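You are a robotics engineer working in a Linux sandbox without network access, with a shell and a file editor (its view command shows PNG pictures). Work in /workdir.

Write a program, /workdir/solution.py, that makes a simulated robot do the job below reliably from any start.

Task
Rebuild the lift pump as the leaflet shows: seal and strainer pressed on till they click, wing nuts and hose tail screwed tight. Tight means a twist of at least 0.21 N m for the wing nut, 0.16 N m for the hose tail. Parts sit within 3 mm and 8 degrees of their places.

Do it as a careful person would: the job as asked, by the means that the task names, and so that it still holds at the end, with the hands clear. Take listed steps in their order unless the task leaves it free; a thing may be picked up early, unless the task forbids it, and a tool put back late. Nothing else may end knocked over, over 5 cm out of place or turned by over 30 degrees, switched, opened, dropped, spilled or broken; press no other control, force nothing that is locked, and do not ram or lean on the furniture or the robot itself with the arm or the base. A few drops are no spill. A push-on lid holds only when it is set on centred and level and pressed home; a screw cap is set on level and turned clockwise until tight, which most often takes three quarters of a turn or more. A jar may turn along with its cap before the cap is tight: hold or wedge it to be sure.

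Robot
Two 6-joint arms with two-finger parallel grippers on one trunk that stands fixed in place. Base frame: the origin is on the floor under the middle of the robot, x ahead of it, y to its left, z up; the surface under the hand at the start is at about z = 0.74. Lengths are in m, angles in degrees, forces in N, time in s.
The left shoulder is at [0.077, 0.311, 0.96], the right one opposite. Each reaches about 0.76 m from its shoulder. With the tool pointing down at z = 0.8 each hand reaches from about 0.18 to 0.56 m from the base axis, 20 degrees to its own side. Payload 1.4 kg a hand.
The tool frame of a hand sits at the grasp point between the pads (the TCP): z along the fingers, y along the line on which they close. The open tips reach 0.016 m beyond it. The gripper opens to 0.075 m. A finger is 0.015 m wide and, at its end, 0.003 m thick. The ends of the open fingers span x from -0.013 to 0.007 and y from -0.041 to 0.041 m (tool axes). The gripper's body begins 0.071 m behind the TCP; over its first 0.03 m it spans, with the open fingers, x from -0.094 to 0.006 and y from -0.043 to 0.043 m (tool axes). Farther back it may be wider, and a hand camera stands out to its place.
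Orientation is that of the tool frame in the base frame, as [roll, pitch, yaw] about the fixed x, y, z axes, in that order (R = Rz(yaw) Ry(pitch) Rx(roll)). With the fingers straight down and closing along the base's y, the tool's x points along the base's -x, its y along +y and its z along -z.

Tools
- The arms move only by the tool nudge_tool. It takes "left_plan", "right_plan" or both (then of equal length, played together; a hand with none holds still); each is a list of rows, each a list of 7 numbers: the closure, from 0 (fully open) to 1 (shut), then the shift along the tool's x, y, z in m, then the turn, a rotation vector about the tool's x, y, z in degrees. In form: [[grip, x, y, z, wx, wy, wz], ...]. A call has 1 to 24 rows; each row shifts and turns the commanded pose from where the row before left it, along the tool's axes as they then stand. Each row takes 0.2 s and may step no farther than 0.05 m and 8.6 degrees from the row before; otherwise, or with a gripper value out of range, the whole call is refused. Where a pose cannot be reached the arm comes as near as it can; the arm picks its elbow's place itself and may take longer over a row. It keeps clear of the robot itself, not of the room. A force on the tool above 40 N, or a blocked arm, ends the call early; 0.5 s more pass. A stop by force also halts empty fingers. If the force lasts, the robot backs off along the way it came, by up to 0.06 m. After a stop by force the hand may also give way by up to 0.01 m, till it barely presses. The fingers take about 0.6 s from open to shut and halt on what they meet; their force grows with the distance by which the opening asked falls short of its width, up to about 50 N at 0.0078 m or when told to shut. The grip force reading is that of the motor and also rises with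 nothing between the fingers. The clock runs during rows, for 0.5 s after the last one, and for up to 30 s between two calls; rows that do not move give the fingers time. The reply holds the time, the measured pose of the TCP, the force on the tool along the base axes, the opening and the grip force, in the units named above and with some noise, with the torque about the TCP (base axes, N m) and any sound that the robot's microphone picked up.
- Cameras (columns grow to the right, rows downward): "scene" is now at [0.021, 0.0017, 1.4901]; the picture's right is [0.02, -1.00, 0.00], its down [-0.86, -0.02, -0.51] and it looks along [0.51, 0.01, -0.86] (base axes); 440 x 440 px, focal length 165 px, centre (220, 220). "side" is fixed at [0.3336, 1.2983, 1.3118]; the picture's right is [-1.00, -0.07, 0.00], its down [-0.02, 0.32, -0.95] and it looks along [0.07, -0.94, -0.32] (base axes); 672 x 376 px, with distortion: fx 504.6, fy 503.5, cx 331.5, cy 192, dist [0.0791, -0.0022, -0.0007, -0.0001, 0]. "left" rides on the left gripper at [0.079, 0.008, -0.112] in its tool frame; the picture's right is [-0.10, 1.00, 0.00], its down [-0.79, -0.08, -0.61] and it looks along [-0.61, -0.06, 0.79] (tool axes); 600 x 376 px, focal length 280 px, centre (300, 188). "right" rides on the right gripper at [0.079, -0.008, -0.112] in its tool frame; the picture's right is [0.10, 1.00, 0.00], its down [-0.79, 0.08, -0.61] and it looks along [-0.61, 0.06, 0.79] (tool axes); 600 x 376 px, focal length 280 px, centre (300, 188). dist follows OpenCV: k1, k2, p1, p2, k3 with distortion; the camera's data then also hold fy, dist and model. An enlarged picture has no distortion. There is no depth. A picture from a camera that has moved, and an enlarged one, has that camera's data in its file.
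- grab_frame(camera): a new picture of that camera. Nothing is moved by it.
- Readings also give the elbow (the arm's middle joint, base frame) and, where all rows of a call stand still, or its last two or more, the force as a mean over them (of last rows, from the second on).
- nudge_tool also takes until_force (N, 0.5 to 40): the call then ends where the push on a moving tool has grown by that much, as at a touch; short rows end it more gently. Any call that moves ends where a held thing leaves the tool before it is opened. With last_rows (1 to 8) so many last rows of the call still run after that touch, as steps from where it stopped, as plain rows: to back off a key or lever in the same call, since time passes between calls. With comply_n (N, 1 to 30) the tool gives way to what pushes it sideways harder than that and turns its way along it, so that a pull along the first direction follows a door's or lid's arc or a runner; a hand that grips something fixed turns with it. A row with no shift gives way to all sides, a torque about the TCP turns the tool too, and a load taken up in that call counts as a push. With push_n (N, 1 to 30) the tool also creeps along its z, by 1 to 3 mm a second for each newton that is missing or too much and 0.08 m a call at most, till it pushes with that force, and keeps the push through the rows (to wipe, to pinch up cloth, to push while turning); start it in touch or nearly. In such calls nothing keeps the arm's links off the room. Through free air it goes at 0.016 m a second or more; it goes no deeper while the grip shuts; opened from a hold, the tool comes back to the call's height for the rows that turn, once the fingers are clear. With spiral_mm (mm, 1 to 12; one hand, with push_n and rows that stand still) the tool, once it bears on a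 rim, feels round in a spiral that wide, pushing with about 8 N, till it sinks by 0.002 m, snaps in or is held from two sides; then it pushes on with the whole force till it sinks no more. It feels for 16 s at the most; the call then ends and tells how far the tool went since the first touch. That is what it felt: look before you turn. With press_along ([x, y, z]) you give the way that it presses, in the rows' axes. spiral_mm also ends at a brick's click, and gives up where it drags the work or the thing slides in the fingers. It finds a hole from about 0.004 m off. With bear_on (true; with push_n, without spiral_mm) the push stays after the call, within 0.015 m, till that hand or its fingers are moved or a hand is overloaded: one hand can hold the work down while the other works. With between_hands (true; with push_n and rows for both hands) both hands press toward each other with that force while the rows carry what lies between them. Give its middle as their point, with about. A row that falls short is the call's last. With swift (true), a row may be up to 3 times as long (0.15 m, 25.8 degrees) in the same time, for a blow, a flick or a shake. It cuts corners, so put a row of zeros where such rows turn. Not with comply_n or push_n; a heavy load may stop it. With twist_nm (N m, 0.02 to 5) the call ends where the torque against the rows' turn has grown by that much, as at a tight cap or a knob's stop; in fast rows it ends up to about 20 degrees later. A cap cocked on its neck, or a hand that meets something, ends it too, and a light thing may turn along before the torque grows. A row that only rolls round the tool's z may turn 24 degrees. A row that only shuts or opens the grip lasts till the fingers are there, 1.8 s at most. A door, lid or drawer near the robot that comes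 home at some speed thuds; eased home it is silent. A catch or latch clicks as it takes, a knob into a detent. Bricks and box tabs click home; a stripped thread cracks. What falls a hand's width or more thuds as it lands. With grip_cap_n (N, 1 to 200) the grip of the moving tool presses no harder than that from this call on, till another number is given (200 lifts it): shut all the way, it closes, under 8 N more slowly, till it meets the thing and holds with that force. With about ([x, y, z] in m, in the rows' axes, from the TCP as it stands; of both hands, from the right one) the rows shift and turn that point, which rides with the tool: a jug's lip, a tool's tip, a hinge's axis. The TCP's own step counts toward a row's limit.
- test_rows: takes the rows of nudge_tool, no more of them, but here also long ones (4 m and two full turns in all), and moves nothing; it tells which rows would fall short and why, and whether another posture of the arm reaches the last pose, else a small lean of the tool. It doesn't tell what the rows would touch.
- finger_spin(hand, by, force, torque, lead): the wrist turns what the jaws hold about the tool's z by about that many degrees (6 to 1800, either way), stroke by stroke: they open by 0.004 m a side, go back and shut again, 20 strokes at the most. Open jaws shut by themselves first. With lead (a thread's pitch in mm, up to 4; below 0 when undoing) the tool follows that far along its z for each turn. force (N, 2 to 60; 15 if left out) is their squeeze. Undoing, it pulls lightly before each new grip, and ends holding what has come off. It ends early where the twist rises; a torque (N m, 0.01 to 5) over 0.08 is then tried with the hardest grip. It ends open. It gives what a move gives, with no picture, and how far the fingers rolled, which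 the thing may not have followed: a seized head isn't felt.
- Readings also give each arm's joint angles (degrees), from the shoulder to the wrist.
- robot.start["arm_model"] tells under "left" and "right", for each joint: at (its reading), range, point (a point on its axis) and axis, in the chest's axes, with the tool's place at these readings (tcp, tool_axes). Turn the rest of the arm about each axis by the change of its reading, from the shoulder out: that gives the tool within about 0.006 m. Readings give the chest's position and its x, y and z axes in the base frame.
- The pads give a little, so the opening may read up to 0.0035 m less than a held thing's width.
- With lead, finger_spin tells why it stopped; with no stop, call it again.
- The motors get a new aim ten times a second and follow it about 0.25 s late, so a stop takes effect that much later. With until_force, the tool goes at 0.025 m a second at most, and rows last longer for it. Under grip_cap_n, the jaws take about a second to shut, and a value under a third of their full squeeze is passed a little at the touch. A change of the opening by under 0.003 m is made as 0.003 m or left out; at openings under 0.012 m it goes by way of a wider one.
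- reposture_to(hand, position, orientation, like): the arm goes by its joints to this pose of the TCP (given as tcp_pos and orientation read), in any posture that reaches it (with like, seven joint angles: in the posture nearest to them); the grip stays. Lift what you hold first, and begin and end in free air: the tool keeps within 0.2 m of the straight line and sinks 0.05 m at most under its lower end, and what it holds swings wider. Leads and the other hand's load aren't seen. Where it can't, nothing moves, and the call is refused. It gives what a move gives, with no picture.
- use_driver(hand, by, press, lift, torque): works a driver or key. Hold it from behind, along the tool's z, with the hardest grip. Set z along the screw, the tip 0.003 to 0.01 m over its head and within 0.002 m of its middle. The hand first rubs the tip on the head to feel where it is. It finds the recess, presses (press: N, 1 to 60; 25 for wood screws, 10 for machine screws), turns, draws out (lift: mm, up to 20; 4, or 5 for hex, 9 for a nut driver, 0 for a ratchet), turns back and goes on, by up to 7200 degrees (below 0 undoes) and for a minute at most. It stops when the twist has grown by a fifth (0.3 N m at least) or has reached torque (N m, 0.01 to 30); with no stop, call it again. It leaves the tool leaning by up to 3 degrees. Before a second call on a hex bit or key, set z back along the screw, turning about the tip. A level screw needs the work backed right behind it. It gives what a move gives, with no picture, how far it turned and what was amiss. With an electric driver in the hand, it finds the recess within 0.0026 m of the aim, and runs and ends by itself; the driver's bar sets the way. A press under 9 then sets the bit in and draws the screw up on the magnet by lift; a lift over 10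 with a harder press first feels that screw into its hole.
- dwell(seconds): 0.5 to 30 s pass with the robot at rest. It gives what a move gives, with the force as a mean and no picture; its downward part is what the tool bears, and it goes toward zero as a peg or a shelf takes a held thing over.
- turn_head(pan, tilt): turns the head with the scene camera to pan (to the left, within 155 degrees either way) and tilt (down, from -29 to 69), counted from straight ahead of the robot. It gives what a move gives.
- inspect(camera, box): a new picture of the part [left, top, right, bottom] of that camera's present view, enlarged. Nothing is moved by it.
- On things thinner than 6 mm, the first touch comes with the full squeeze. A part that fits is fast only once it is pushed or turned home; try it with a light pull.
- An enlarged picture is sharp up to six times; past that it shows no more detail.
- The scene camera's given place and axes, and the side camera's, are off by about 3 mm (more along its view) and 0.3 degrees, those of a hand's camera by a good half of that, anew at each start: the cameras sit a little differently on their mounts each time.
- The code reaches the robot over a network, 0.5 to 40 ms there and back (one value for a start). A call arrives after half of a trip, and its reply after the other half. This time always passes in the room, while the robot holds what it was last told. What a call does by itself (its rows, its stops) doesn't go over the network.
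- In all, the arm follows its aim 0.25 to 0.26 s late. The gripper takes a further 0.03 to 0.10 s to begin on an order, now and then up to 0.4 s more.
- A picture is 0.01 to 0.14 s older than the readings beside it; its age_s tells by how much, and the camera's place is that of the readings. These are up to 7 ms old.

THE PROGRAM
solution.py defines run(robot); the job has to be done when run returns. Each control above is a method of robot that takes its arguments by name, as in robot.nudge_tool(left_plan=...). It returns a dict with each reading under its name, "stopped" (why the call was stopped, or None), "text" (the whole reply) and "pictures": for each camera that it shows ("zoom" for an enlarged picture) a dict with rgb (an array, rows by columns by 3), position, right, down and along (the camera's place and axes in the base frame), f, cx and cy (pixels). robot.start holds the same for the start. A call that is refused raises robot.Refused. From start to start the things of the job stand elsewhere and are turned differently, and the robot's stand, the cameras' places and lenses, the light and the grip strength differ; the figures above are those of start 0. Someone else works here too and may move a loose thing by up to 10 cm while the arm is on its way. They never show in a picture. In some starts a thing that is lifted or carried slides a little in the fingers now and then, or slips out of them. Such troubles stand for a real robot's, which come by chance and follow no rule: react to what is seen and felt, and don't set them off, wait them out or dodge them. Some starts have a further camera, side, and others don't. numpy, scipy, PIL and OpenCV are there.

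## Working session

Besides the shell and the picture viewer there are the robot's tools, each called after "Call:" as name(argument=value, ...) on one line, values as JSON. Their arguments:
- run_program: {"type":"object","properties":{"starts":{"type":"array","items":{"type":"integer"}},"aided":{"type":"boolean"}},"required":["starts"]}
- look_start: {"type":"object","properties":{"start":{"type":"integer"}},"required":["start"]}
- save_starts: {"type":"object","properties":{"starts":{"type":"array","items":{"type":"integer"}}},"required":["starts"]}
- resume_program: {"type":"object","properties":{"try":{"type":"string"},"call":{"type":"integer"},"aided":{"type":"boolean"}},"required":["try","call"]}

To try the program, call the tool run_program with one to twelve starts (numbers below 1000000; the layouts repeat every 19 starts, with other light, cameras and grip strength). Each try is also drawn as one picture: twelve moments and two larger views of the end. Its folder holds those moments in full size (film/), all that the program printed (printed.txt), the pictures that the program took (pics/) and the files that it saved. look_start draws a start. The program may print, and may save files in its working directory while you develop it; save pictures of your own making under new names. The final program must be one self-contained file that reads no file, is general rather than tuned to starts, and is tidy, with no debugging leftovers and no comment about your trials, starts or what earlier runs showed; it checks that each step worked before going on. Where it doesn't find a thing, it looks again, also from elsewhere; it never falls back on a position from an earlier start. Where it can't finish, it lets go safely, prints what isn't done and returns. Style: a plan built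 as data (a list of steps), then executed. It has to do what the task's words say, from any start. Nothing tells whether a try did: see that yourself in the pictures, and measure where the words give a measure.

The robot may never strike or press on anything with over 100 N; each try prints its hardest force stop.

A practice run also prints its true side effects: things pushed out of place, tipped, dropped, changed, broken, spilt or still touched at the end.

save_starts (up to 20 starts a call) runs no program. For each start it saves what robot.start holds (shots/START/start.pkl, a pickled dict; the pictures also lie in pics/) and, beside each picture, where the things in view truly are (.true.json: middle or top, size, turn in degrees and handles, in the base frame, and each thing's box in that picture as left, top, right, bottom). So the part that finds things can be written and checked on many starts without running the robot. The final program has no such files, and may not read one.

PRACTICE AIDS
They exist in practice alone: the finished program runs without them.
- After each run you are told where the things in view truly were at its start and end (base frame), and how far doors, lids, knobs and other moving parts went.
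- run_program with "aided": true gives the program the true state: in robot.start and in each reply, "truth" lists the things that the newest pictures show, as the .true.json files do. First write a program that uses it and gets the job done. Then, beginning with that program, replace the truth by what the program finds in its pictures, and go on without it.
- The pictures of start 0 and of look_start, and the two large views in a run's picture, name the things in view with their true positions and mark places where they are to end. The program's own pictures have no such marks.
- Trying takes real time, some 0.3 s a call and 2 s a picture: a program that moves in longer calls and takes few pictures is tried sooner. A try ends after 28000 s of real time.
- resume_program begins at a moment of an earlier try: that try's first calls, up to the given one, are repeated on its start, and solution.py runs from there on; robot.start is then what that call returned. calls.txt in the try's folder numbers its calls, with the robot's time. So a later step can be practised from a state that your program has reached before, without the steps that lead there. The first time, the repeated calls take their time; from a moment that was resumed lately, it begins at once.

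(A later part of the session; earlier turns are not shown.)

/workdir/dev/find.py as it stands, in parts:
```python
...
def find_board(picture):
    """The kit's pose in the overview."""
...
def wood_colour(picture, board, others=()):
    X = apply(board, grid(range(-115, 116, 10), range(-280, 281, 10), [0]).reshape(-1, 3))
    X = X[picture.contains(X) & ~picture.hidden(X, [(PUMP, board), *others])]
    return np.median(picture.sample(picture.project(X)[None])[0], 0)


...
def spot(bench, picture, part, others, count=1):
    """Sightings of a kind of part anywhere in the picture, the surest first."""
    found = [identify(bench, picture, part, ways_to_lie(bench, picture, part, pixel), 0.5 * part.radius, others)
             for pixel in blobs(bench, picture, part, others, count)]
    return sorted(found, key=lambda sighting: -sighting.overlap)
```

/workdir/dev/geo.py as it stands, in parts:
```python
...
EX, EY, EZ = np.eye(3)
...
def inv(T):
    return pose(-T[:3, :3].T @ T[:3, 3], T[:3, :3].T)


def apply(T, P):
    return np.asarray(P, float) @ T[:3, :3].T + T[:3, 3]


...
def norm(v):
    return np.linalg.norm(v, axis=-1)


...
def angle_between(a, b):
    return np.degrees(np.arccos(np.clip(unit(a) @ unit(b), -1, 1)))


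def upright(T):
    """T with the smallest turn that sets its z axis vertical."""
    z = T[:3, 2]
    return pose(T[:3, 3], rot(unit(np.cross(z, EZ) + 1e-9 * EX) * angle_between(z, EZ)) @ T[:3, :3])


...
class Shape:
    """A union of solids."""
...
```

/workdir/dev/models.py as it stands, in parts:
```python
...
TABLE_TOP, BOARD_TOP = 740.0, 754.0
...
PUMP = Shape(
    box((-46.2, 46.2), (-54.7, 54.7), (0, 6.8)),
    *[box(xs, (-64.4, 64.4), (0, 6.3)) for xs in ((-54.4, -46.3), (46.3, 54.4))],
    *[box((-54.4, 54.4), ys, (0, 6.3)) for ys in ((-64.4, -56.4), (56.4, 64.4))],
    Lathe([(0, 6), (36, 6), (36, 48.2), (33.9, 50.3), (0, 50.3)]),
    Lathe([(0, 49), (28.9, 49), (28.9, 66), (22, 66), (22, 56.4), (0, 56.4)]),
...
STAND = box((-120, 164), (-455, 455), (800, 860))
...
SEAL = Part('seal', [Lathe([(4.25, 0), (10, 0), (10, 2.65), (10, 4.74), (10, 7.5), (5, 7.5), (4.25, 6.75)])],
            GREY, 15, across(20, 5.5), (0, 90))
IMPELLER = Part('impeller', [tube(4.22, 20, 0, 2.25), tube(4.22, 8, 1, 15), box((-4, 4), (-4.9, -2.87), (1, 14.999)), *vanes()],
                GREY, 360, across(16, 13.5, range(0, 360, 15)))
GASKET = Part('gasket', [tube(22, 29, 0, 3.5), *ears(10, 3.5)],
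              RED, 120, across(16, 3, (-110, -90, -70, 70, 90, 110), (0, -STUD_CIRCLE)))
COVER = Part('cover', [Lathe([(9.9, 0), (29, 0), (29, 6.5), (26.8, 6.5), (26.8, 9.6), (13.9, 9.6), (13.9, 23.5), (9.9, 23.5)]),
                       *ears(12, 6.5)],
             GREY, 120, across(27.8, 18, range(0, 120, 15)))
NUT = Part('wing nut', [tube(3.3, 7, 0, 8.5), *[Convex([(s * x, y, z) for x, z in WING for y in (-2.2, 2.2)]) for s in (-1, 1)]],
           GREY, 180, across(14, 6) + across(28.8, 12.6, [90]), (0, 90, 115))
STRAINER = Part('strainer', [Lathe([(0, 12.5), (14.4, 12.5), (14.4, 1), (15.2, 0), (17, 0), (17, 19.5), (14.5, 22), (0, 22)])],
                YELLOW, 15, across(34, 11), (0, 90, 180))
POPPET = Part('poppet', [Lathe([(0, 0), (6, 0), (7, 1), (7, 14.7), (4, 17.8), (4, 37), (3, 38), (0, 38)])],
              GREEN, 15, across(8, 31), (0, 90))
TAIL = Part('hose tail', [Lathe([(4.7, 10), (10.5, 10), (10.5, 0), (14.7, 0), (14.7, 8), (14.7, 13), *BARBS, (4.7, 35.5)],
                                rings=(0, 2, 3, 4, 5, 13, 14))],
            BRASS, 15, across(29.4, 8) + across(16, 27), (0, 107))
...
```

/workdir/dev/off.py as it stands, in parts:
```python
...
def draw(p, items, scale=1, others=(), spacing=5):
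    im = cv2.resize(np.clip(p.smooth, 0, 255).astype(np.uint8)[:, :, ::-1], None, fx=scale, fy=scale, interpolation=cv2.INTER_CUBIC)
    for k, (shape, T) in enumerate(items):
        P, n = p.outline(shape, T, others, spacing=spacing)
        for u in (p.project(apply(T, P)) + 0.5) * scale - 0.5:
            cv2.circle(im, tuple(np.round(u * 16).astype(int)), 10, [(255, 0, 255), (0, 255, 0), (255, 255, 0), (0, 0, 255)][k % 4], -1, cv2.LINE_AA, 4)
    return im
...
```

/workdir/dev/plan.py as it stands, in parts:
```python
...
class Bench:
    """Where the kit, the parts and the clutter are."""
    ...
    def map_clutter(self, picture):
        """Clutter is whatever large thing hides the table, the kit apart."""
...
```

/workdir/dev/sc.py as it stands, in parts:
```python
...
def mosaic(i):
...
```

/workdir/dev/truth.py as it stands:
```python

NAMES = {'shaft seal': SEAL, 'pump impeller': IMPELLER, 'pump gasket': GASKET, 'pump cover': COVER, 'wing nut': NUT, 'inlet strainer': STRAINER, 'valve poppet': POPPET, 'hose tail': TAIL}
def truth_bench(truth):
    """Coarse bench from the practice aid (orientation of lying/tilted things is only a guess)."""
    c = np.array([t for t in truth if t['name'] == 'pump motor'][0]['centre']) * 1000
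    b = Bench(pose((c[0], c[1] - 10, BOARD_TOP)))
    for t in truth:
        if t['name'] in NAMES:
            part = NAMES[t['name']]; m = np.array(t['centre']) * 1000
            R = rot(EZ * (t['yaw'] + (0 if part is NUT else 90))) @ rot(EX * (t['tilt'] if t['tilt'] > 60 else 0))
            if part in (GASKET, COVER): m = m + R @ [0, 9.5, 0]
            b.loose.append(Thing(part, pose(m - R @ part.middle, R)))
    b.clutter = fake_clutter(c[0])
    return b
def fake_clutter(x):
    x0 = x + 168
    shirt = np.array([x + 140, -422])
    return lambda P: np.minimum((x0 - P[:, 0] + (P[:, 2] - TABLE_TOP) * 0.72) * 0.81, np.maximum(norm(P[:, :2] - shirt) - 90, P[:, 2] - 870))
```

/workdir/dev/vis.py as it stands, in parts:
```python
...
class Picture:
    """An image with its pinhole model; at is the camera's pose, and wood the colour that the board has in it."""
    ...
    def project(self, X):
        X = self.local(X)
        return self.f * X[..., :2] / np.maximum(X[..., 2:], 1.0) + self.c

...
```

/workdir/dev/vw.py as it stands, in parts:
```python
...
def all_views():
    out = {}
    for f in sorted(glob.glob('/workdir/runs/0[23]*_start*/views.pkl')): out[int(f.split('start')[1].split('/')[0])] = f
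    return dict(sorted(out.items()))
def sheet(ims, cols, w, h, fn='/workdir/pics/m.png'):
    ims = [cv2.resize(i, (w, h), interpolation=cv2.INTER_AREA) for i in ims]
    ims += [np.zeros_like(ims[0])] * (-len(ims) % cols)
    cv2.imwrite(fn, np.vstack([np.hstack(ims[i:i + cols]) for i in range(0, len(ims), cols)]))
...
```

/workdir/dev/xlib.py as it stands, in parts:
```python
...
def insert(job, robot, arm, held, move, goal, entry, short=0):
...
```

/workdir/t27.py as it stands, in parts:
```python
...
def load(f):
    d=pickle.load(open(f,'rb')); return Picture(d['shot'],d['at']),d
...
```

```bash
cd /workdir/dev; cat x11.py x4.py x9.py sc.py vw.py off.py; cat ../t41.py; cat ../all_truth.txt | head -40
```

```text
def overview(robot):
    wide = robot.grab_frame(camera='scene')['pictures']['scene']
    at, size, tile, zoom = camera_pose(wide), wide['rgb'].shape[0], 88, 5
    uv = Picture(wide, at).project(np.array([(x, y, TABLE_TOP) for x in (190, 740) for y in (-480, 480)]))
    low, high = np.clip(uv.min(0), 0, size).astype(int), np.clip(uv.max(0), 0, size)
    count = np.ceil((high - low) / tile).astype(int)
    low = np.minimum(low, size - tile * count)
    rows = []
    for v in low[1] + tile * np.arange(count[1]):
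        rows.append([])
        for u in low[0] + tile * np.arange(count[0]):
            rgb = robot.inspect(camera='scene', box=[int(n) for n in (u, v, u + tile, v + tile)])['pictures']['zoom']['rgb']
            gain = wide['rgb'][v:v + tile, u:u + tile].mean((0, 1)) / rgb.mean((0, 1))
            rows[-1].append(cv2.resize(rgb, (zoom * tile,) * 2) * gain)
    shot = dict(rgb=np.clip(np.vstack([np.hstack(row) for row in rows]), 0, 255).astype(np.uint8), f=zoom * wide['f'], cx=zoom * (wide['cx'] - low[0]), cy=zoom * (wide['cy'] - low[1]))
    return Picture(shot, at)

def find_board(p):
    guesses = [pose((x, 0, BOARD_TOP)) @ spin(a) for x in (340, 440, 540) for a in (-6, 0, 6)]
    best, eye = None, p.at[:3, 3]
    for s, T, g in search(p, KIT, guesses, 130, shrink=4)[:3]:
        b = T[:3, 3]; T = pose(eye + (b - eye) * (BOARD_TOP - eye[2]) / (b[2] - eye[2]), g[:3, :3])
        r = fit([p], KIT, T, T, spread((20, 20, 5), (0.5, 0.5, 5)), reaches=(24, 16, 10, 6, 4, 3))
        if best is None or r.share > best.share: best = r
    return best

def vantages(job, point, size):
    ring = np.array([point + polar(size, a) for a in range(0, 360, 45)])
    options = []
    for arm in job.arms:
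        ahead = bearing(point - arm.chain.base[:3, 3])
        for turn in range(-90, 91, 30):
            for tilt in range(-20, 51, 10):
                T = job.viewpoint(arm, point, ahead + turn, tilt, 215)
                options.append((float(effort(arm, T)) + tilt / 15, arm, T))
    for cost, arm, T in sorted(options, key=lambda o: o[0]):
        eye = (T @ arm.lens)[:3, 3]
        if np.isfinite(cost) and job.bench.clearance(hand_balls(75), T) > 15 and not (
                STAND.blocks(ring, unit(eye - ring), 0).any() or PUMP.hides(apply(inv(job.bench.board), ring), apply(inv(job.bench.board), eye)).any()):
            yield arm, T

def main(robot):
    job = Job(robot); truth0 = robot.start['truth']
    for arm in job.arms: arm.follow([arm.joints(job.parked(arm))], 2)
    robot.turn_head(pan=0, tilt=60)
    p = overview(robot); r = find_board(p); L = upright(r.T); L[2, 3] = BOARD_TOP
    log('board', r.share, r.T[:3, 3], rotvec(r.T[:3, :3]))
    truth = robot.truth
    out = dict(scene=dict(shot=p.shot, at=L @ inv(r.T) @ p.at), board=L, truth=truth, views=[], cal=[])
    job.bench = bench = Bench(L); bench.clutter = fake_clutter(L[0, 3])
    off = np.array([t for t in truth0 + truth if t['name'] == 'pump impeller'][0]['centre']) * 1000 - apply(L, (-75, 180, 15)); off[2] = 0
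    out['off'] = off; log('offset', off)
    things = []
    for t in truth + truth0:
        m = np.array(t['centre']) * 1000 - off
        if t['name'] in NAMES and not any(norm(m - x[1]) < 3 for x in things): things.append((NAMES[t['name']], m, t))
    bench.loose = [Thing(part, pose(m - part.middle)) for part, m, t in things]
    for arm in job.arms:
        job.make_way(arm); job.calibrate(arm); q = _LAST['pic']
        log(arm.error[:36].reshape(6, 6)[[0, 3]].ravel(), arm.error[36:]); out['cal'].append(dict(hand=arm.hand, shot=q.shot, at=arm.camera(), tool=arm.tool()))
    for part, m, t in sorted(things, key=lambda x: x[1][1]):
        first = None
        for arm, T in vantages(job, m, part.radius):
            if first is not None and (arm is not first[0] or norm(gap(T, first[1])[3:]) < 40): continue
            try:
                job.make_way(arm); job.travel(arm, T)
            except Trouble as e:
                log('trouble', e); continue
            q = arm.look(m, part.radius + 20)
            out['views'].append(dict(part=part.name, m=m, truth=t, shot=q.shot, at=q.at, tool=arm.tool(), hand=arm.hand, first=first is None)); log(part.name, arm.hand, tl(T))
            if first is not None or part in (SEAL, GASKET): break
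            first = (arm, T)
        else: log('no vantage', part.name, m)
    pickle.dump(out, open('views.pkl', 'wb')); log('done')
def run(robot): dev_run(robot, main, 500)
def tip_press(job, robot, arm, point, yaw, tilt, opening, forces, part):
    T = tool_pose(point, yaw, tilt) @ pose((-5.5, 0, -16))
    arm.grip(opening); job.travel(arm, shifted(T, 30 * EZ)); job.sight_pump(arm); log('open', arm.opening)
    arm.glide(shifted(T, 10 * EZ)); arm.settle(shifted(T, 2 * EZ), 0.6); arm.shift(-4 * EZ, 2)
    for f in forces:
        r = arm.run([arm.q + arm.lead(-f * EZ)], 0.3)
        p = arm.look(point, 25)
        log('  tip press', f, gap(T, arm.tool())[:3], r[arm.hand + '_wrist_force'], true_of(robot, part))
    snap('tip', p)
    arm.run([arm.q], 0.3); arm.glide(shifted(T, 45 * EZ))

def try_grip(job, robot, arm, thing, at, yaw, opening, force, depth):
    T = tool_pose(apply(thing.T, at), yaw, 15) @ pose((0, 0, depth - 16))
    arm.grip(opening); job.travel(arm, shifted(T, 30 * EZ)); job.sight(arm, thing, 8)
    T = tool_pose(apply(thing.T, at), yaw, 15) @ pose((0, 0, depth - 16))
    arm.glide(shifted(T, 10 * EZ)); log('settle', arm.settle(T, 0.8, 3)); job.sight(arm, thing, 4)
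    r = arm.grip(0, force); log('GRIP', at, yaw, force, arm.opening, r['left_gripper_force'])
    for dz in (4, 4, 8, 10):
        r = arm.shift(dz * EZ, 2); p = arm.look(thing.middle, 60); log('  lift', gap(T, arm.tool())[:3], arm.opening, r['left_wrist_force'], true_of(robot, GASKET))
        if arm.adrift: break
    snap('lifted', p); arm.regain(); arm.glide(T); arm.grip(opening); arm.glide(shifted(T, 30 * EZ))

def main(robot):
    job = restore(robot, BLOB); L, R = job.arms; bench = job.bench
    tip_press(job, robot, L, apply(bench.board, (0, 0, 85.4)), -45, 15, 9.5, (4, 8, 12, 16, 20, 25, 30, 30), IMPELLER)
    thing = bench.built[-1]; job.sight_pump(L); p = L.look(thing.middle, 35)
    r = fit([p], IMPELLER.shape, bench.seat(0, 0, 65), bench.seat(0, 0, 65), spread((0.3, 0.3, 3), (1, 1, 3)), job.occluders(L, but=thing) + [(PUMP, job.bench.board)])
    thing.T = r.T; log('  left at', (inv(job.bench.board) @ r.T)[:3, 3], r.share, overlay('left', p, [(IMPELLER.shape, r.T)]))
    checkpoint(job, 'impeller')
    g = [t for t in bench.loose if t.part is GASKET][0]
    try_grip(job, robot, L, g, (0, 0, 3), 0, 72, 8, 7)
    try_grip(job, robot, L, g, polar(44, 150, 3), -30, 30, 15, 7)
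    try_grip(job, robot, L, g, polar(25.5, 90, 3), 0, 20, 15, 7)
    try_grip(job, robot, L, g, (0, 0, 3), 0, 72, 50, 7)
def run(robot): dev_run(robot, main, 900)
def st(arm, axis, T, a, tag):
    r = arm.reply
    log('  ', tag, 'off', gap(about(axis, a) @ T, arm.tool()), 'lag', arm.aim - arm.q, 'F', r[arm.hand + '_wrist_force'], r[arm.hand + '_wrist_torque'], 'open %.1f' % arm.opening)
def see(job, robot, arm, part, goal, z):
    p = arm.look(goal[:3, 3] + (z + part.middle[2]) * EZ, part.radius + 12); guess = shifted(goal, z * EZ)
    others = job.occluders(arm) + ([(PUMP, job.bench.board)] if part is POPPET else [])
    f = search(p, part.shape, [guess @ spin(a) for a in range(0, part.period - 5, 10)], 40, others)[0]
    r = fit([p], part.shape, f[1], f[2], spread((0.3, 0.3, 5), (0.5, 0.5, 10)), others)
    log('  see', part.name, gap(goal, r.T), '%.2f' % r.share, overlay('see', p, [(part.shape, r.T)]), true_of(robot, part))
    return r.T[2, 3] - goal[2, 3], bearing(r.T[:3, 0])
def ramp(job, robot, arm, axis, T, part, room):
    path = [arm.joints(about(axis, -b) @ T) for b in np.arange(4, room, 4)]
    r = arm.follow(path, twist_nm=0.15); a = gap(T, arm.tool())[5]; st(arm, axis, T, a, 'twist stop %.1f' % a)
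    arm.look(axis + 10 * EZ, 30); log(true_of(robot, part)); arm.adrift = False
    for _ in range(22):
        a -= 3
        if a < -room: break
        r = arm.run([arm.joints(about(axis, a) @ T)]); st(arm, axis, T, a, 'turn %d' % a)
        if _ % 3 == 0: arm.look(axis + 10 * EZ, 30); log(true_of(robot, part), [t['yaw'] for t in robot.truth if 'board' in t['name']])
        if r['stopped'] or 'heard' in r or r[arm.hand + '_wrist_torque'][2] > 1.4: break
    arm.run([arm.q]); arm.grip(44); arm.regain(); arm.glide(shifted(arm.tool(), 45 * EZ))
def nut_part(job, robot):
    L, R = job.arms; bench = job.bench; arm = R; arm.cap = 15
    goal = bench.seat(0, -44, 76.5); axis = goal[:3, 3]
    arm.grip(44); arm.regain(); arm.glide(shifted(arm.tool(), 20 * EZ))
    def tool(z, yaw): return tool_pose(axis + (z + 7) * EZ, yaw, 18) @ pose((-3.5, 0, -13))
    arm.glide(tool(20, 55), pace=2); job.sight_pump(arm)
    z, yaw = see(job, robot, arm, NUT, goal, 0); yaw = 55 + wrap(yaw - 55, 180)
    T = tool(0, yaw); arm.glide(shifted(T, 15 * EZ)); arm.glide(T); arm.grip(0, 50); st(arm, axis, T, 0, 'gripped')
    ramp(job, robot, arm, axis, T, NUT, yaw + 55)
    bench.built.append(Thing(NUT, goal))
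def main(robot):
    job = restore(robot, BLOB); L, R = job.arms; bench = job.bench
    nut_part(job, robot); checkpoint(job, 'nut')
    goal = bench.seat(0, 0, 81)
    arm, held, move = fetch(job, robot, STRAINER, goal)
    insert(job, robot, arm, held, move, goal, 12.5)
    press(job, robot, arm, held, goal, (4, 8, 12, 16, 20, 25, 30))
    arm.regain(); leave(job, robot, arm, held, move, goal); checkpoint(job, 'strainer')
    goal = bench.seat(0, 62, 66)
    arm, held, move = fetch(job, robot, POPPET, goal)
    insert(job, robot, arm, held, move, goal, 18.1, 4)
    T = arm.tool(); arm.grip(22); arm.regain(); arm.glide(shifted(T, 30 * EZ)); job.sight_pump(arm)
    z, _ = see(job, robot, arm, POPPET, goal, -5); top = shifted(goal, z * EZ)
    bench.built.append(Thing(POPPET, top)); checkpoint(job, 'poppet')
    goal = bench.seat(0, 62, 74); axis = goal[:3, 3]
    TAIL.grasps = [g for g in TAIL.grasps if g.width > 20]
    arm, held, move = fetch(job, robot, TAIL, goal)
    ahead = bearing(axis - arm.chain.base[:3, 3]); yaw0 = bearing(np.cross(move.end[:3, 1], EZ))
    move.end = about(axis, ahead + 88 - yaw0) @ move.end
    entry = max(top[2, 3] + 38 - goal[2, 3], 10.1)
    insert(job, robot, arm, held, move, goal, entry, 10)
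    checkpoint(job, 'tail_on')
    T = arm.tool(); lead = arm.lead(-3 * EZ)
    arm.run([arm.joints(about(axis, b) @ T) + lead for b in np.linspace(0, -180, 10)], 2); st(arm, axis, T, -180, 'first')
    arm.look(axis + 10 * EZ, 30); log(true_of(robot, TAIL))
    z = 8
    def tool(z, a): return tool_pose(axis + (z + 7) * EZ, ahead + 90 + a, 15) @ pose((-1, 0, -11.5))
    def arc(z, a, b): return [arm.joints(tool(z, c)) for c in np.linspace(a, b, 10)]
    for k in range(14):
        arm.closure = 1 - 42 / 75; arm.run([arm.aim]); arm.follow(arc(z, -180, 0), 3)
        z, _ = see(job, robot, arm, TAIL, goal, z)
        arm.follow([arm.joints(tool(z, 0))]); arm.grip(0, 50); st(arm, axis, tool(z, 0), 0, 'gripped')
        r = arm.follow(arc(z, 0, -180)[1:], 2 if k < 20 else 1, twist_nm=0.1); st(arm, axis, tool(z, 0), -180, 'turned %d' % k)
        if r['stopped']: break
    arm.adrift = False; arm.run([arm.q]); arm.grip(42); arm.regain(); arm.follow([arm.joints(tool(z, 0))], 2); checkpoint(job, 'tail_snug')
    z, _ = see(job, robot, arm, TAIL, goal, z); arm.glide(tool(z, -10)); arm.grip(0, 50)
    ramp(job, robot, arm, axis, tool(z, -10), TAIL, 150)
    see(job, robot, arm, TAIL, goal, z)
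def run(robot): dev_run(robot, main, 1700)
import sys; sys.path.insert(0,'/workdir/dev')
from off import *
def scene_data(i):
    d = '021' if i == 8 or i >= 10 else '020'
    return pickle.load(open(f'/workdir/runs/{d}_start{i}/scene.pkl', 'rb'))
exec(open('/workdir/dev/truth.py').read())
def mosaic(i):
    D = scene_data(i); w = D['wide']
    rgb = cv2.resize(w['rgb'], None, fx=5, fy=5, interpolation=cv2.INTER_CUBIC)
    for bx, s in D['tiles']:
        g = w['rgb'][bx[1]:bx[3], bx[0]:bx[2]].mean((0,1)) / s['rgb'].mean((0,1))
        rgb[5*bx[1]:5*bx[3], 5*bx[0]:5*bx[2]] = np.clip(cv2.resize(s['rgb'], (365, 365), interpolation=cv2.INTER_AREA) * g, 0, 255)
    b = np.array([t[0] for t in D['tiles']]); lo = b[:, :2].min(0); hi = b[:, 2:].max(0)
    shot = dict(rgb=rgb[5*lo[1]:5*hi[1], 5*lo[0]:5*hi[0]], f=5*w['f'], cx=5*(w['cx']-lo[0]), cy=5*(w['cy']-lo[1]))
    return Picture(shot, camera_pose(w)), D['truth']
import sys; sys.path.insert(0,'/workdir/dev')
from off import *
exec(open('/workdir/dev/truth.py').read())
PARTS = {p.name: p for p in NAMES.values()}
def all_views():
    out = {}
    for f in sorted(glob.glob('/workdir/runs/0[23]*_start*/views.pkl')): out[int(f.split('start')[1].split('/')[0])] = f
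    return dict(sorted(out.items()))
def sheet(ims, cols, w, h, fn='/workdir/pics/m.png'):
    ims = [cv2.resize(i, (w, h), interpolation=cv2.INTER_AREA) for i in ims]
    ims += [np.zeros_like(ims[0])] * (-len(ims) % cols)
    cv2.imwrite(fn, np.vstack([np.hstack(ims[i:i + cols]) for i in range(0, len(ims), cols)]))
def label(im, text, s=0.9):
    im = np.ascontiguousarray(im); cv2.putText(im, text, (5, 28), cv2.FONT_HERSHEY_SIMPLEX, s, (0, 0, 255), 2); return im
# offline helpers
import pickle, sys, json, glob, time, os
sys.path.insert(0, '/workdir/dev')
for _f in ('geo', 'vis', 'kin', 'models', 'arm', 'plan', 'find', 'job'):
    if os.path.exists(f'/workdir/dev/{_f}.py'): exec(compile(open(f'/workdir/dev/{_f}.py').read(), f'/workdir/dev/{_f}.py', 'exec'))
from mont import mont
np.set_printoptions(precision=2, suppress=True, linewidth=170)
def load_old(d):
    out = {}
    for name, cam, m, r in pickle.load(open(d + '/log.pkl', 'rb')):
        p = Picture(dict(m, rgb=cv2.imread(f'{d}/{name}.png')[:, :, ::-1].copy()), camera_pose(m))
        p.r = r; p.cam = cam; p.name = name
        out[name] = p
    return out
def draw(p, items, scale=1, others=(), spacing=5):
    im = cv2.resize(np.clip(p.smooth, 0, 255).astype(np.uint8)[:, :, ::-1], None, fx=scale, fy=scale, interpolation=cv2.INTER_CUBIC)
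    for k, (shape, T) in enumerate(items):
        P, n = p.outline(shape, T, others, spacing=spacing)
        for u in (p.project(apply(T, P)) + 0.5) * scale - 0.5:
            cv2.circle(im, tuple(np.round(u * 16).astype(int)), 10, [(255, 0, 255), (0, 255, 0), (255, 255, 0), (0, 0, 255)][k % 4], -1, cv2.LINE_AA, 4)
    return im
def all_edges(shape, eye, step):
    return np.vstack([s.edges(eye, step)[0] for s in shape.solids])
def fit_params(make, par, groups, free, sigma=1.0, rounds=(6, 4, 3, 2, 2), verbose=True):
    """groups: list of dict(pics, T, others, mean, cov). Joint GN on poses and shape parameters."""
    from scipy.spatial import cKDTree
    par = dict(par); p0 = dict(par); m = len(free)
    for reach in rounds:
        shape = make(**par)
        pert = [make(**{**par, k: par[k] + 1e-4}) for k in free]
        H = np.eye(m) / sigma ** 2; g = np.array([p0[k] - par[k] for k in free]) / sigma ** 2
        back = []; ag = 0; n_all = 0
        for G in groups:
            T = G['T']; A = np.zeros((6 + m, 6 + m)); b = np.zeros(6 + m)
            for p in G['pics']:
                P, n = p.outline(shape, T, G.get('others', ()), spacing=4)
                if len(P) < 5: continue
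                eye = (inv(T) @ p.at)[:3, 3]; step = max(0.4, 4 * norm(eye) / p.f)
                E0 = all_edges(shape, eye, step); idx = cKDTree(E0).query(P)[1]
                X = apply(T, P); uv = p.project(X); C = p.local(X)
                off, st = p.edges_near(uv, n, reach + 1)
                w = np.tanh(st / 2) ** 2 / (1 + (off / (0.45 * reach)) ** 2) ** 2
                bi = w.argmax(1)[:, None]; miss = np.take_along_axis(off, bi, 1)[:, 0]; w = np.take_along_axis(w, bi, 1)[:, 0]
                gg = (p.f / C[:, 2:] * np.c_[n, -(n * C[:, :2]).sum(1) / C[:, 2]]) @ p.at[:3, :3].T
                Js = []
                for s in pert:
                    E1 = all_edges(s, eye, step)
                    d = (E1[idx] - P) if len(E1) == len(E0) else E1[cKDTree(E1).query(P)[1]] - P
                    d[norm(d) > 0.01] = 0
                    Js.append(((d @ T[:3, :3].T) * gg).sum(1) / 1e-4)
                J = np.c_[gg, np.radians(np.cross(X - T[:3, 3], gg)), np.array(Js).T]
                A += (J.T * w) @ J; b += (J.T * w) @ miss; ag += w.sum(); n_all += len(w)
            pr = np.linalg.inv(G['cov']) if 'cov' in G else np.eye(6) * 0.01
            A[:6, :6] += pr
            if 'mean' in G: b[:6] += pr @ gap(T, G['mean'])
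            Ai = np.linalg.inv(A[:6, :6])
            H += A[6:, 6:] - A[6:, :6] @ Ai @ A[:6, 6:]; g += b[6:] - A[6:, :6] @ Ai @ b[:6]
            back.append((G, Ai, A[:6, 6:], b[:6]))
        d = np.linalg.solve(H, g)
        for k, x in zip(free, d): par[k] += x
        for G, Ai, B, b in back: G['T'] = moved(G['T'], Ai @ (b - B @ d))
    if verbose:
        sd = np.sqrt(np.diag(np.linalg.inv(H)))
        print('share %.3f' % (ag / n_all), ', '.join(f'{k}={par[k]:.2f}' + (f'(±{s:.2f})' if s > 0.1 else '') for k, s in zip(free, sd)))
    return par
import sys; sys.path.insert(0,'/workdir/dev')
from vw import *
ims = []
which = sys.argv[1].split(',')
for s, f in all_views().items():
    if len(sys.argv) > 2 and str(s) not in sys.argv[2].split(','): continue
    D = pickle.load(open(f, 'rb')); bench = Bench(D['board'])
    sc = Picture(D['scene']['shot'], D['scene']['at']); sc.wood = wood_colour(sc, bench.board); bench.map_clutter(sc)
    wood = {c['hand']: wood_colour(Picture(c['shot'], c['at']), D['board'], [(hand_shape(75), c['tool'])]) for c in D['cal']}
    for v in D['views']:
        part = PARTS[v['part']]
        if part.name.split()[-1] not in which: continue
        p = Picture(v['shot'], v['at'], wood[v['hand']]); others = [(hand_shape(75), v['tool']), (PUMP, D['board']), (Shape(STAND), np.eye(4))]
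        t0 = time.time(); r = (spot(bench, p, part, others, 1) + [Sighting(pose(v['m']))])[0]
        im = draw(p, [(part.shape, r.T)], 1, others + [(BOARD, bench.board)])
        L = likeness(bench, p.shrunk(4), part, others); im[-94:, -112 - 94:-112] = (L[:, 28:122, None] * 255)
        im = label(im[:, 112:-112], '%d %.2f %.2f %.0f/%d' % (s, r.share, r.overlap, angle_between(r.T[:3, 2], EZ), v['truth']['tilt']))
        cv2.putText(im, '%s %.1fs' % ((apply(r.T, part.middle) - v['m']).round(0), time.time() - t0), (5, 60), 0, 0.8, (255, 255, 255), 2); ims.append(im)
sheet(ims, 9, 215, 215)
== 0 [0.26 0.47 0.99] [ 0.31 -0.13  0.99] [1.4, 59.6] 4 165
   tail 0.355 0.33 0.758 46 0;   strainer 0.566 -0.254 0.765 16 0;   cover 0.346 -0.003 0.761 7 13;   motor 0.495 0.03 0.797 -90 0;   poppet 0.463 0.265 0.773 -56 0;   nut 0.373 -0.25 0.761 33 90;   nut 0.576 -0.045 0.761 -156 90;   nut 0.634 -0.166 0.746 55 117;
== 1 [0.24 0.48 1.03] [ 0.26 -0.1   1.02] [1.4, 59.2] 4 178
   tail 0.568 0.312 0.772 95 0;   strainer 0.344 -0.129 0.751 -68 0;   cover 0.593 -0.157 0.766 -10 0;   motor 0.495 0.08 0.797 -90 0;   poppet 0.61 0.358 0.773 148 0;   nut 0.323 0.01 0.747 -26 90;   nut 0.402 -0.111 0.761 -21 90;   nut 0.493 -0.103 0.761 -164 90;
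== 2 [0.29 0.41 0.99] [ 0.29 -0.17  0.99] [-1.3, 58.1] 4 201
   tail 0.421 0.287 0.758 -1 0;   strainer 0.46 -0.215 0.765 76 0;   cover 0.367 -0.227 0.766 114 0;   motor 0.495 -0.02 0.797 -90 0;   poppet 0.519 0.246 0.773 -74 0;   nut 0.32 -0.054 0.747 82 90;   nut 0.325 0.088 0.747 -122 90;   nut 0.442 -0.339 0.747 68 90;
== 3 [0.28 0.43 0.99] [ 0.28 -0.18  0.99] [-7.9, 53.9] 4 198
   tail 0.641 0.225 0.758 81 0;   strainer 0.582 -0.241 0.765 124 0;   cover 0.33 -0.041 0.757 -136 14;   motor 0.495 -0.02 0.797 -90 0;   poppet 0.343 0.207 0.759 71 0;   nut 0.451 -0.258 0.761 142 90;   nut 0.539 -0.344 0.747 -11 90;   nut 0.631 -0.098 0.749 -103 76;
== 4 [0.26 0.46 0.99] [ 0.3  -0.15  1.02] [-7.2, 54.6] 4 196
   tail 0.615 0.292 0.753 81 107;   strainer 0.292 -0.089 0.751 120 0;   cover 0.312 0.016 0.764 -28 14;   motor 0.445 0.03 0.797 -90 0;   poppet 0.42 0.254 0.773 -34 0;   nut 0.292 -0.219 0.747 30 90;   nut 0.391 -0.287 0.747 -81 90;   nut 0.561 -0.239 0.761 6 90;
== 5 [0.3  0.15 0.99] [ 0.26 -0.09  0.99] [-0.2, 64.0] 4 184
   tail 0.512 0.251 0.772 131 0;   strainer 0.489 0.061 0.765 -13 0;   leaflet 0.662 -0.006 0.873 -94 0;   cover 0.332 -0.224 0.766 -43 0;   motor 0.395 0.03 0.797 -90 0;   poppet 0.244 0.236 0.759 -81 0;   nut 0.242 -0.118 0.747 -136 90;   nut 0.28 -0.071 0.761 -131 90;   nut 0.5 -0.057 0.761 166 90;
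== 6 [0.31 0.13 0.99] [ 0.29 -0.17  0.99] [-1.8, 64.2] 4 190
   tail 0.488 0.271 0.772 -66 0;   strainer 0.239 -0.072 0.751 -6 0;   leaflet 0.666 0.012 0.873 -91 0;{'name': 'orange t-shirt', 'centre': [0.534, -0.422, 0.777], 'corners': [[0.582, -0.34, 0.746], [0.473, -0.328, 0.745], [0.499, -0.496, 0.742], [0.608, -0.51, 0.742]], 'top_z': 0.865, 'own_corners': [[0.462, -0.421, 0.741], [0.533, -0.408, 0.742], [0.586, -0.511, 0.741], [0.485, -0.348, 0.742]], 'lies_open': 0.18, 'neck': [0.623, -0.433, 0.745], 'box': [0, 170, 71, 264]}
   cover 0.354 -0.285 0.762 -161 19;   motor 0.395 0.03 0.797 -90 0;   poppet 0.412 0.297 0.773 -99 0;   nut 0.233 -0.224 0.747 -63 90;   nut 0.507 0.136 0.761 90 90;   nut 0.533 -0.108 0.749 -89 0;
== 7 [0.33 0.22 0.99] [ 0.27 -0.06  0.99] [19.1, 66.2] 4 215
   tail 0.491 0.267 0.763 156 30;   strainer 0.313 -0.086 0.765 -179 0;   leaflet 0.633 -0.025 0.873 -84 0;   cover 0.201 0.006 0.761 -167 14;   motor 0.345 0.03 0.797 -90 0;   poppet 0.254 0.362 0.759 -21 0;   nut 0.201 -0.167 0.747 136 90;   nut 0.227 -0.087 0.761 -23 90;   nut 0.438 0.072 0.761 49 90;
== 8 [0.26 0.08 0.99] [ 0.29 -0.17  1.02] [7.1, 65.5] 4 221
   tail 0.346 0.331 0.763 8 29;   strainer 0.246 -0.225 0.751 101 0;{'name': 'orange t-shirt', 'centre': [0.534, -0.422, 0.777], 'corners': [[0.582, -0.34, 0.746], [0.473, -0.328, 0.745], [0.499, -0.496, 0.742], [0.608, -0.51, 0.742]], 'top_z': 0.865, 'own_corners': [[0.462, -0.421, 0.741], [0.533, -0.408, 0.742], [0.586, -0.511, 0.741], [0.485, -0.348, 0.742]], 'lies_open': 0.18, 'neck': [0.623, -0.433, 0.745], 'box': [1, 202, 123, 306]}
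   cover 0.394 -0.115 0.766 -88 0;   motor 0.395 0.03 0.797 -90 0;   poppet 0.243 0.292 0.759 -168 0;   nut 0.252 0.193 0.747 56 90;   nut 0.338 -0.268 0.761 -153 90;   nut 0.506 -0.055 0.761 180 90;
== 9 [0.27 0.45 0.99] [ 0.31 -0.13  0.99] [-3.0, 52.2] 4 180
   tail 0.575 0.257 0.772 103 0;   strainer 0.459 -0.295 0.751 -129 0;   cover 0.507 -0.162 0.766 -40 0;   motor 0.495 0.03 0.797 -90 0;   poppet 0.632 0.304 0.759 95 0;   nut 0.346 -0.28 0.747 70 90;   nut 0.348 -0.201 0.747 9 90;   nut 0.386 -0.094 0.761 -94 90;
== 10 [0.28 0.44 0.99] [ 0.28 -0.18  0.99] [-4.3, 57.0] 4 184
   tail 0.373 0.307 0.758 123 0;   strainer 0.407 -0.342 0.751 22 0;   cover 0.314 -0.025 0.766 -176 0;   motor 0.445 -0.02 0.797 -90 0;   poppet 0.457 0.323 0.759 -57 0;   nut 0.294 -0.12 0.747 86 90;   nut 0.303 -0.259 0.747 -19 90;   nut 0.335 -0.214 0.761 -13 90;
== 11 [0.31 0.12 0.99] [ 0.29 -0.16  0.99] [6.0, 62.8] 4 181
   tail 0.339 0.279 0.772 -145 0;   strainer 0.557 -0.058 0.765 73 0;   leaflet 0.713 -0.011 0.873 -92 0;{'name': 'orange t-shirt', 'centre': [0.584, -0.422, 0.777], 'corners': [[0.632, -0.34, 0.746], [0.523, -0.328, 0.745], [0.549, -0.496, 0.742], [0.658, -0.51, 0.742]], 'top_z': 0.865, 'own_corners': [[0.512, -0.421, 0.741], [0.583, -0.408, 0.742], [0.636, -0.511, 0.741], [0.535, -0.348, 0.742]], 'lies_open': 0.18, 'neck': [0.673, -0.433, 0.745], 'box': [0, 177, 72, 270]}
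   cover 0.295 -0.2 0.761 -174 13;   motor 0.445 0.03 0.797 -90 0;   poppet 0.553 0.34 0.747 -7 90;   nut 0.323 -0.05 0.761 23 90;   nut 0.428 -0.106 0.761 -109 90;   nut 0.472 -0.266 0.761 -38 90;
== 12 [0.3  0.15 0.99] [ 0.31 -0.13  0.99] [3.1, 53.9] 4 176
   tail 0.332 0.354 0.758 -3 0;   strainer 0.432 -0.256 0.751 -88 0;   cover 0.588 -0.179 0.766 -112 0;   motor 0.495 0.08 0.797 -90 0;   poppet 0.655 0.33 0.747 91 90;   nut 0.503 -0.172 0.761 61 90;   nut 0.551 -0.027 0.761 8 90;   nut 0.572 0.14 0.761 122 90;
== 13 [0.27 0.06 0.99] [ 0.29 -0.16  1.01] [4.3, 65.4] 4 199
   tail 0.477 0.265 0.772 177 0;   strainer 0.504 -0.252 0.765 60 0;   leaflet 0.679 -0.025 0.873 -90 0;{'name': 'orange t-shirt', 'centre': [0.534, -0.422, 0.777], 'corners': [[0.582, -0.34, 0.746], [0.473, -0.328, 0.745], [0.499, -0.496, 0.742], [0.608, -0.51, 0.742]], 'top_z': 0.865, 'own_corners': [[0.462, -0.421, 0.741], [0.533, -0.408, 0.742], [0.586, -0.511, 0.741], [0.485, -0.348, 0.742]], 'lies_open': 0.18, 'neck': [0.623, -0.433, 0.745], 'box': [0, 205, 78, 310]}
   cover 0.248 -0.141 0.761 -7 13;   motor 0.395 0.03 0.797 -90 0;   poppet 0.251 0.322 0.759 6 0;   nut 0.238 -0.223 0.747 -112 90;   nut 0.285 -0.291 0.747 -179 90;   nut 0.471 -0.304 0.747 168 90;
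== 14 [0.27 0.45 0.99] [ 0.3  -0.16  0.99] [-3.7, 59.3] 4 193
   tail 0.426 0.303 0.758 2 0;   strainer 0.598 0.043 0.765 -133 0;   cover 0.545 -0.191 0.766 -90 0;   motor 0.495 -0.02 0.797 -90 0;   poppet 0.604 0.201 0.773 5 0;   nut 0.397 -0.359 0.747 -176 90;   nut 0.403 -0.271 0.761 108 90;   nut 0.608 -0.031 0.761 -142 90;
== 15 [0.27 0.45 0.99] [ 0.3  -0.13  0.99] [4.9, 56.0] 4 165
   tail 0.618 0.268 0.772 111 0;   strainer 0.361 -0.229 0.751 104 180;   cover 0.392 -0.032 0.757 78 13;   motor 0.545 0.03 0.797 -90 0;   poppet 0.654 0.324 0.759 -160 0;   nut 0.404 -0.141 0.747 -18 90;   nut 0.501 -0.201 0.761 -112 90;   nut 0.63 -0.249 0.761 -76 90;
== 16 [0.31 0.11 0.99] [ 0.29 -0.16  0.99] [3.4, 66.5] 4 174
   tail 0.462 0.331 0.758 40 0;   strainer 0.511 -0.03 0.751 -139 180;   leaflet 0.629 -0.004 0.873 -95 0;{'name': 'orange t-shirt', 'centre': [0.484, -0.422, 0.777], 'corners': [[0.532, -0.34, 0.746], [0.423, -0.328, 0.745], [0.449, -0.496, 0.742], [0.558, -0.51, 0.742]], 'top_z': 0.865, 'own_corners': [[0.412, -0.421, 0.741], [0.483, -0.408, 0.742], [0.536, -0.511, 0.741], [0.435, -0.348, 0.742]], 'lies_open': 0.18, 'neck': [0.573, -0.433, 0.745], 'box': [0, 184, 49, 269]}
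   cover 0.388 -0.243 0.766 -106 0;   motor 0.345 0.03 0.797 -90 0;   poppet 0.304 0.365 0.759 46 0;   nut 0.169 0.032 0.747 100 90;   nut 0.234 -0.062 0.761 -76 90;   nut 0.462 0.117 0.761 9 90;
== 17 [0.26 0.08 0.99] [ 0.29 -0.17  0.99] [0.2, 60.8] 4 206
```

```bash
cd /workdir; cat > t42.py <<'EOF'
import sys; sys.path.insert(0,'/workdir/dev')
from vw import *
from sc import mosaic
ims = []
def survey(bench, p):
    others = [(PUMP, bench.board), (Shape(STAND), np.eye(4))]
    out = []
    for part, n in ((COVER, 1), (GASKET, 1), (IMPELLER, 1), (STRAINER, 1), (TAIL, 1), (POPPET, 1), (SEAL, 1), (NUT, 3)):
        t0 = time.time()
        found = spot(bench, p, part, others, n + 1)
        for k, s in enumerate(found):
            out.append((part, s, k < n, time.time() - t0))
        others += [(part.shape, s.T) for s in found[:n]]
    return out
for i in [int(a) for a in sys.argv[1].split(',')]:
    if i < 19:
        p, truth = mosaic(i); T = find_board(p); L = upright(T); L[2, 3] = BOARD_TOP; p = p.but(at=L @ inv(T) @ p.at)
    else:
        D = pickle.load(open(all_views()[i], 'rb')); L = D['board']; p = Picture(D['scene']['shot'], D['scene']['at']); truth = D['truth']
    bench = Bench(L); p.wood = wood_colour(p, L); bench.map_clutter(p)
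    out = survey(bench, p)
    print('==', i, L[:3, 3])
    for part, s, kept, t in out:
        m = apply(s.T, part.middle)
        c = [(norm(np.array(x['centre']) * 1000 - m), x) for x in truth if NAMES.get(x['name']) is part]
        d, x = min(c, key=lambda a: a[0]) if c else (999, dict(tilt=-1))
        if kept or d < 25: print('  %-9s %s sh %.2f ov %.2f sc %.2f d %3.0f tilt %3.0f/%3d %.1fs' % (part.name, '*' if kept else ' ', s.share, s.overlap, s.score, d, angle_between(s.T[:3, 2], EZ), x['tilt'], t), '<<<' if d > 16 or not kept else '')
        elif s.overlap > 0.2: print('      (false %s sh %.2f ov %.2f)' % (part.name, s.share, s.overlap))
    im = draw(p, [(part.shape, s.T) for part, s, kept, t in out if kept])
    edge = bench.MAP[np.abs(bench.open_ground) < 6]
    for u in p.project(edge): cv2.circle(im, tuple(u.astype(int)), 2, (0, 0, 255), -1)
    ims.append(im)
sheet(ims, 2, 950, 640)
EOF
time python3 t42.py 19,20,22,23
```

```text
== 19 [491.41  19.17 754.  ]
  cover     * sh 0.35 ov 0.71 sc 0.51 d  15 tilt  13/ 13 1.4s 
  gasket    * sh 0.61 ov 0.70 sc 0.49 d  11 tilt   0/  0 0.4s 
  impeller  * sh 0.49 ov 0.91 sc 1.06 d   8 tilt   0/  0 2.1s 
      (false impeller sh 0.07 ov 0.37)
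  strainer  * sh 0.59 ov 0.81 sc 1.02 d   3 tilt   2/  0 1.3s 
      (false strainer sh 0.29 ov 0.67)
  hose tail * sh 0.57 ov 0.83 sc 0.71 d   4 tilt   0/  0 1.0s 
  poppet    * sh 0.67 ov 0.73 sc 0.45 d   3 tilt   0/  0 0.8s 
      (false poppet sh 0.18 ov 0.25)
  seal      * sh 0.15 ov 0.59 sc 0.79 d 640 tilt   0/  0 2.9s <<<
  wing nut  * sh 0.42 ov 0.79 sc 0.56 d   2 tilt  90/ 90 8.1s 
  wing nut  * sh 0.44 ov 0.74 sc 0.56 d   4 tilt  87/ 90 8.1s 
  wing nut  * sh 0.63 ov 0.54 sc 0.36 d  11 tilt  64/117 8.1s 
      (false wing nut sh 0.30 ov 0.38)
== 20 [495.77  67.84 754.  ]
  cover     * sh 0.53 ov 0.79 sc 0.58 d   9 tilt   4/  0 0.9s 
      (false cover sh 0.06 ov 0.53)
  gasket    * sh 0.72 ov 0.71 sc 0.54 d   9 tilt   0/  0 0.4s 
  impeller  * sh 0.63 ov 0.88 sc 1.08 d   2 tilt   0/  0 1.6s 
      (false impeller sh 0.08 ov 0.55)
  strainer  * sh 0.63 ov 0.74 sc 1.11 d   3 tilt   0/  0 0.8s 
      (false strainer sh 0.36 ov 0.46)
  hose tail * sh 0.52 ov 0.80 sc 0.74 d   2 tilt   1/  0 1.1s 
  poppet    * sh 0.72 ov 0.85 sc 0.58 d   1 tilt   1/  0 1.5s 
      (false poppet sh 0.15 ov 0.21)
  seal      * sh 0.12 ov 0.56 sc 1.17 d 677 tilt   0/  0 1.3s <<<
      (false seal sh 0.23 ov 0.55)
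  wing nut  * sh 0.50 ov 0.80 sc 0.62 d   2 tilt  92/ 90 3.4s 
  wing nut  * sh 0.65 ov 0.78 sc 0.60 d   3 tilt  93/ 90 3.4s 
  wing nut  * sh 0.41 ov 0.76 sc 0.53 d   4 tilt  91/ 90 3.4s 
      (false wing nut sh 0.06 ov 0.37)
== 22 [495.61 -28.56 754.  ]
  cover     * sh 0.57 ov 0.80 sc 0.65 d  13 tilt  15/ 14 1.5s 
      (false cover sh 0.11 ov 0.36)
  gasket    * sh 0.62 ov 0.67 sc 0.49 d  13 tilt   0/  0 0.5s 
  impeller  * sh 0.49 ov 0.83 sc 0.95 d   9 tilt   0/  0 3.5s 
  strainer  * sh 0.45 ov 0.54 sc 0.57 d   2 tilt   0/  0 1.6s 
      (false strainer sh 0.31 ov 0.53)
  hose tail * sh 0.50 ov 0.82 sc 0.68 d   2 tilt   0/  0 1.8s 
  poppet    * sh 0.68 ov 0.80 sc 0.50 d   2 tilt   0/  0 1.0s 
  seal      * sh 0.26 ov 0.57 sc 0.83 d 449 tilt   0/  0 3.4s <<<
  wing nut  * sh 0.42 ov 0.70 sc 0.40 d   5 tilt 151/ 76 9.5s 
  wing nut  * sh 0.49 ov 0.69 sc 0.50 d   2 tilt  91/ 90 9.5s 
  wing nut  * sh 0.31 ov 0.42 sc 0.23 d 279 tilt   0/ 76 9.5s <<<
      (false wing nut sh 0.56 ov 0.31)
== 23 [448.25  18.63 754.  ]
  cover     * sh 0.64 ov 0.78 sc 0.67 d   8 tilt  14/ 14 1.3s 
  gasket    * sh 0.72 ov 0.69 sc 0.54 d  11 tilt   0/  0 0.5s 
  impeller  * sh 0.57 ov 0.88 sc 1.10 d  10 tilt   0/  0 1.9s 
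      (false impeller sh 0.19 ov 0.31)
  strainer  * sh 0.61 ov 0.73 sc 1.05 d   4 tilt   0/  0 0.9s 
      (false strainer sh 0.30 ov 0.49)
  hose tail * sh 0.58 ov 0.70 sc 0.62 d   3 tilt 107/107 1.1s 
  poppet    * sh 0.71 ov 0.75 sc 0.48 d   3 tilt   0/  0 0.9s 
  seal      * sh 0.32 ov 0.62 sc 0.76 d 419 tilt  65/  0 2.8s <<<
      (false seal sh 0.25 ov 0.61)
  wing nut  * sh 0.48 ov 0.69 sc 0.56 d   5 tilt  90/ 90 6.5s 
  wing nut  * sh 0.50 ov 0.64 sc 0.49 d   4 tilt  90/ 90 6.5s 
  wing nut  * sh 0.29 ov 0.49 sc 0.27 d 363 tilt   0/ 90 6.5s <<<
  wing nut    sh 0.43 ov 0.37 sc 0.20 d   9 tilt 117/ 90 6.5s <<<
real	1m9.096s
user	1m18.195s
sys	0m0.875s
```

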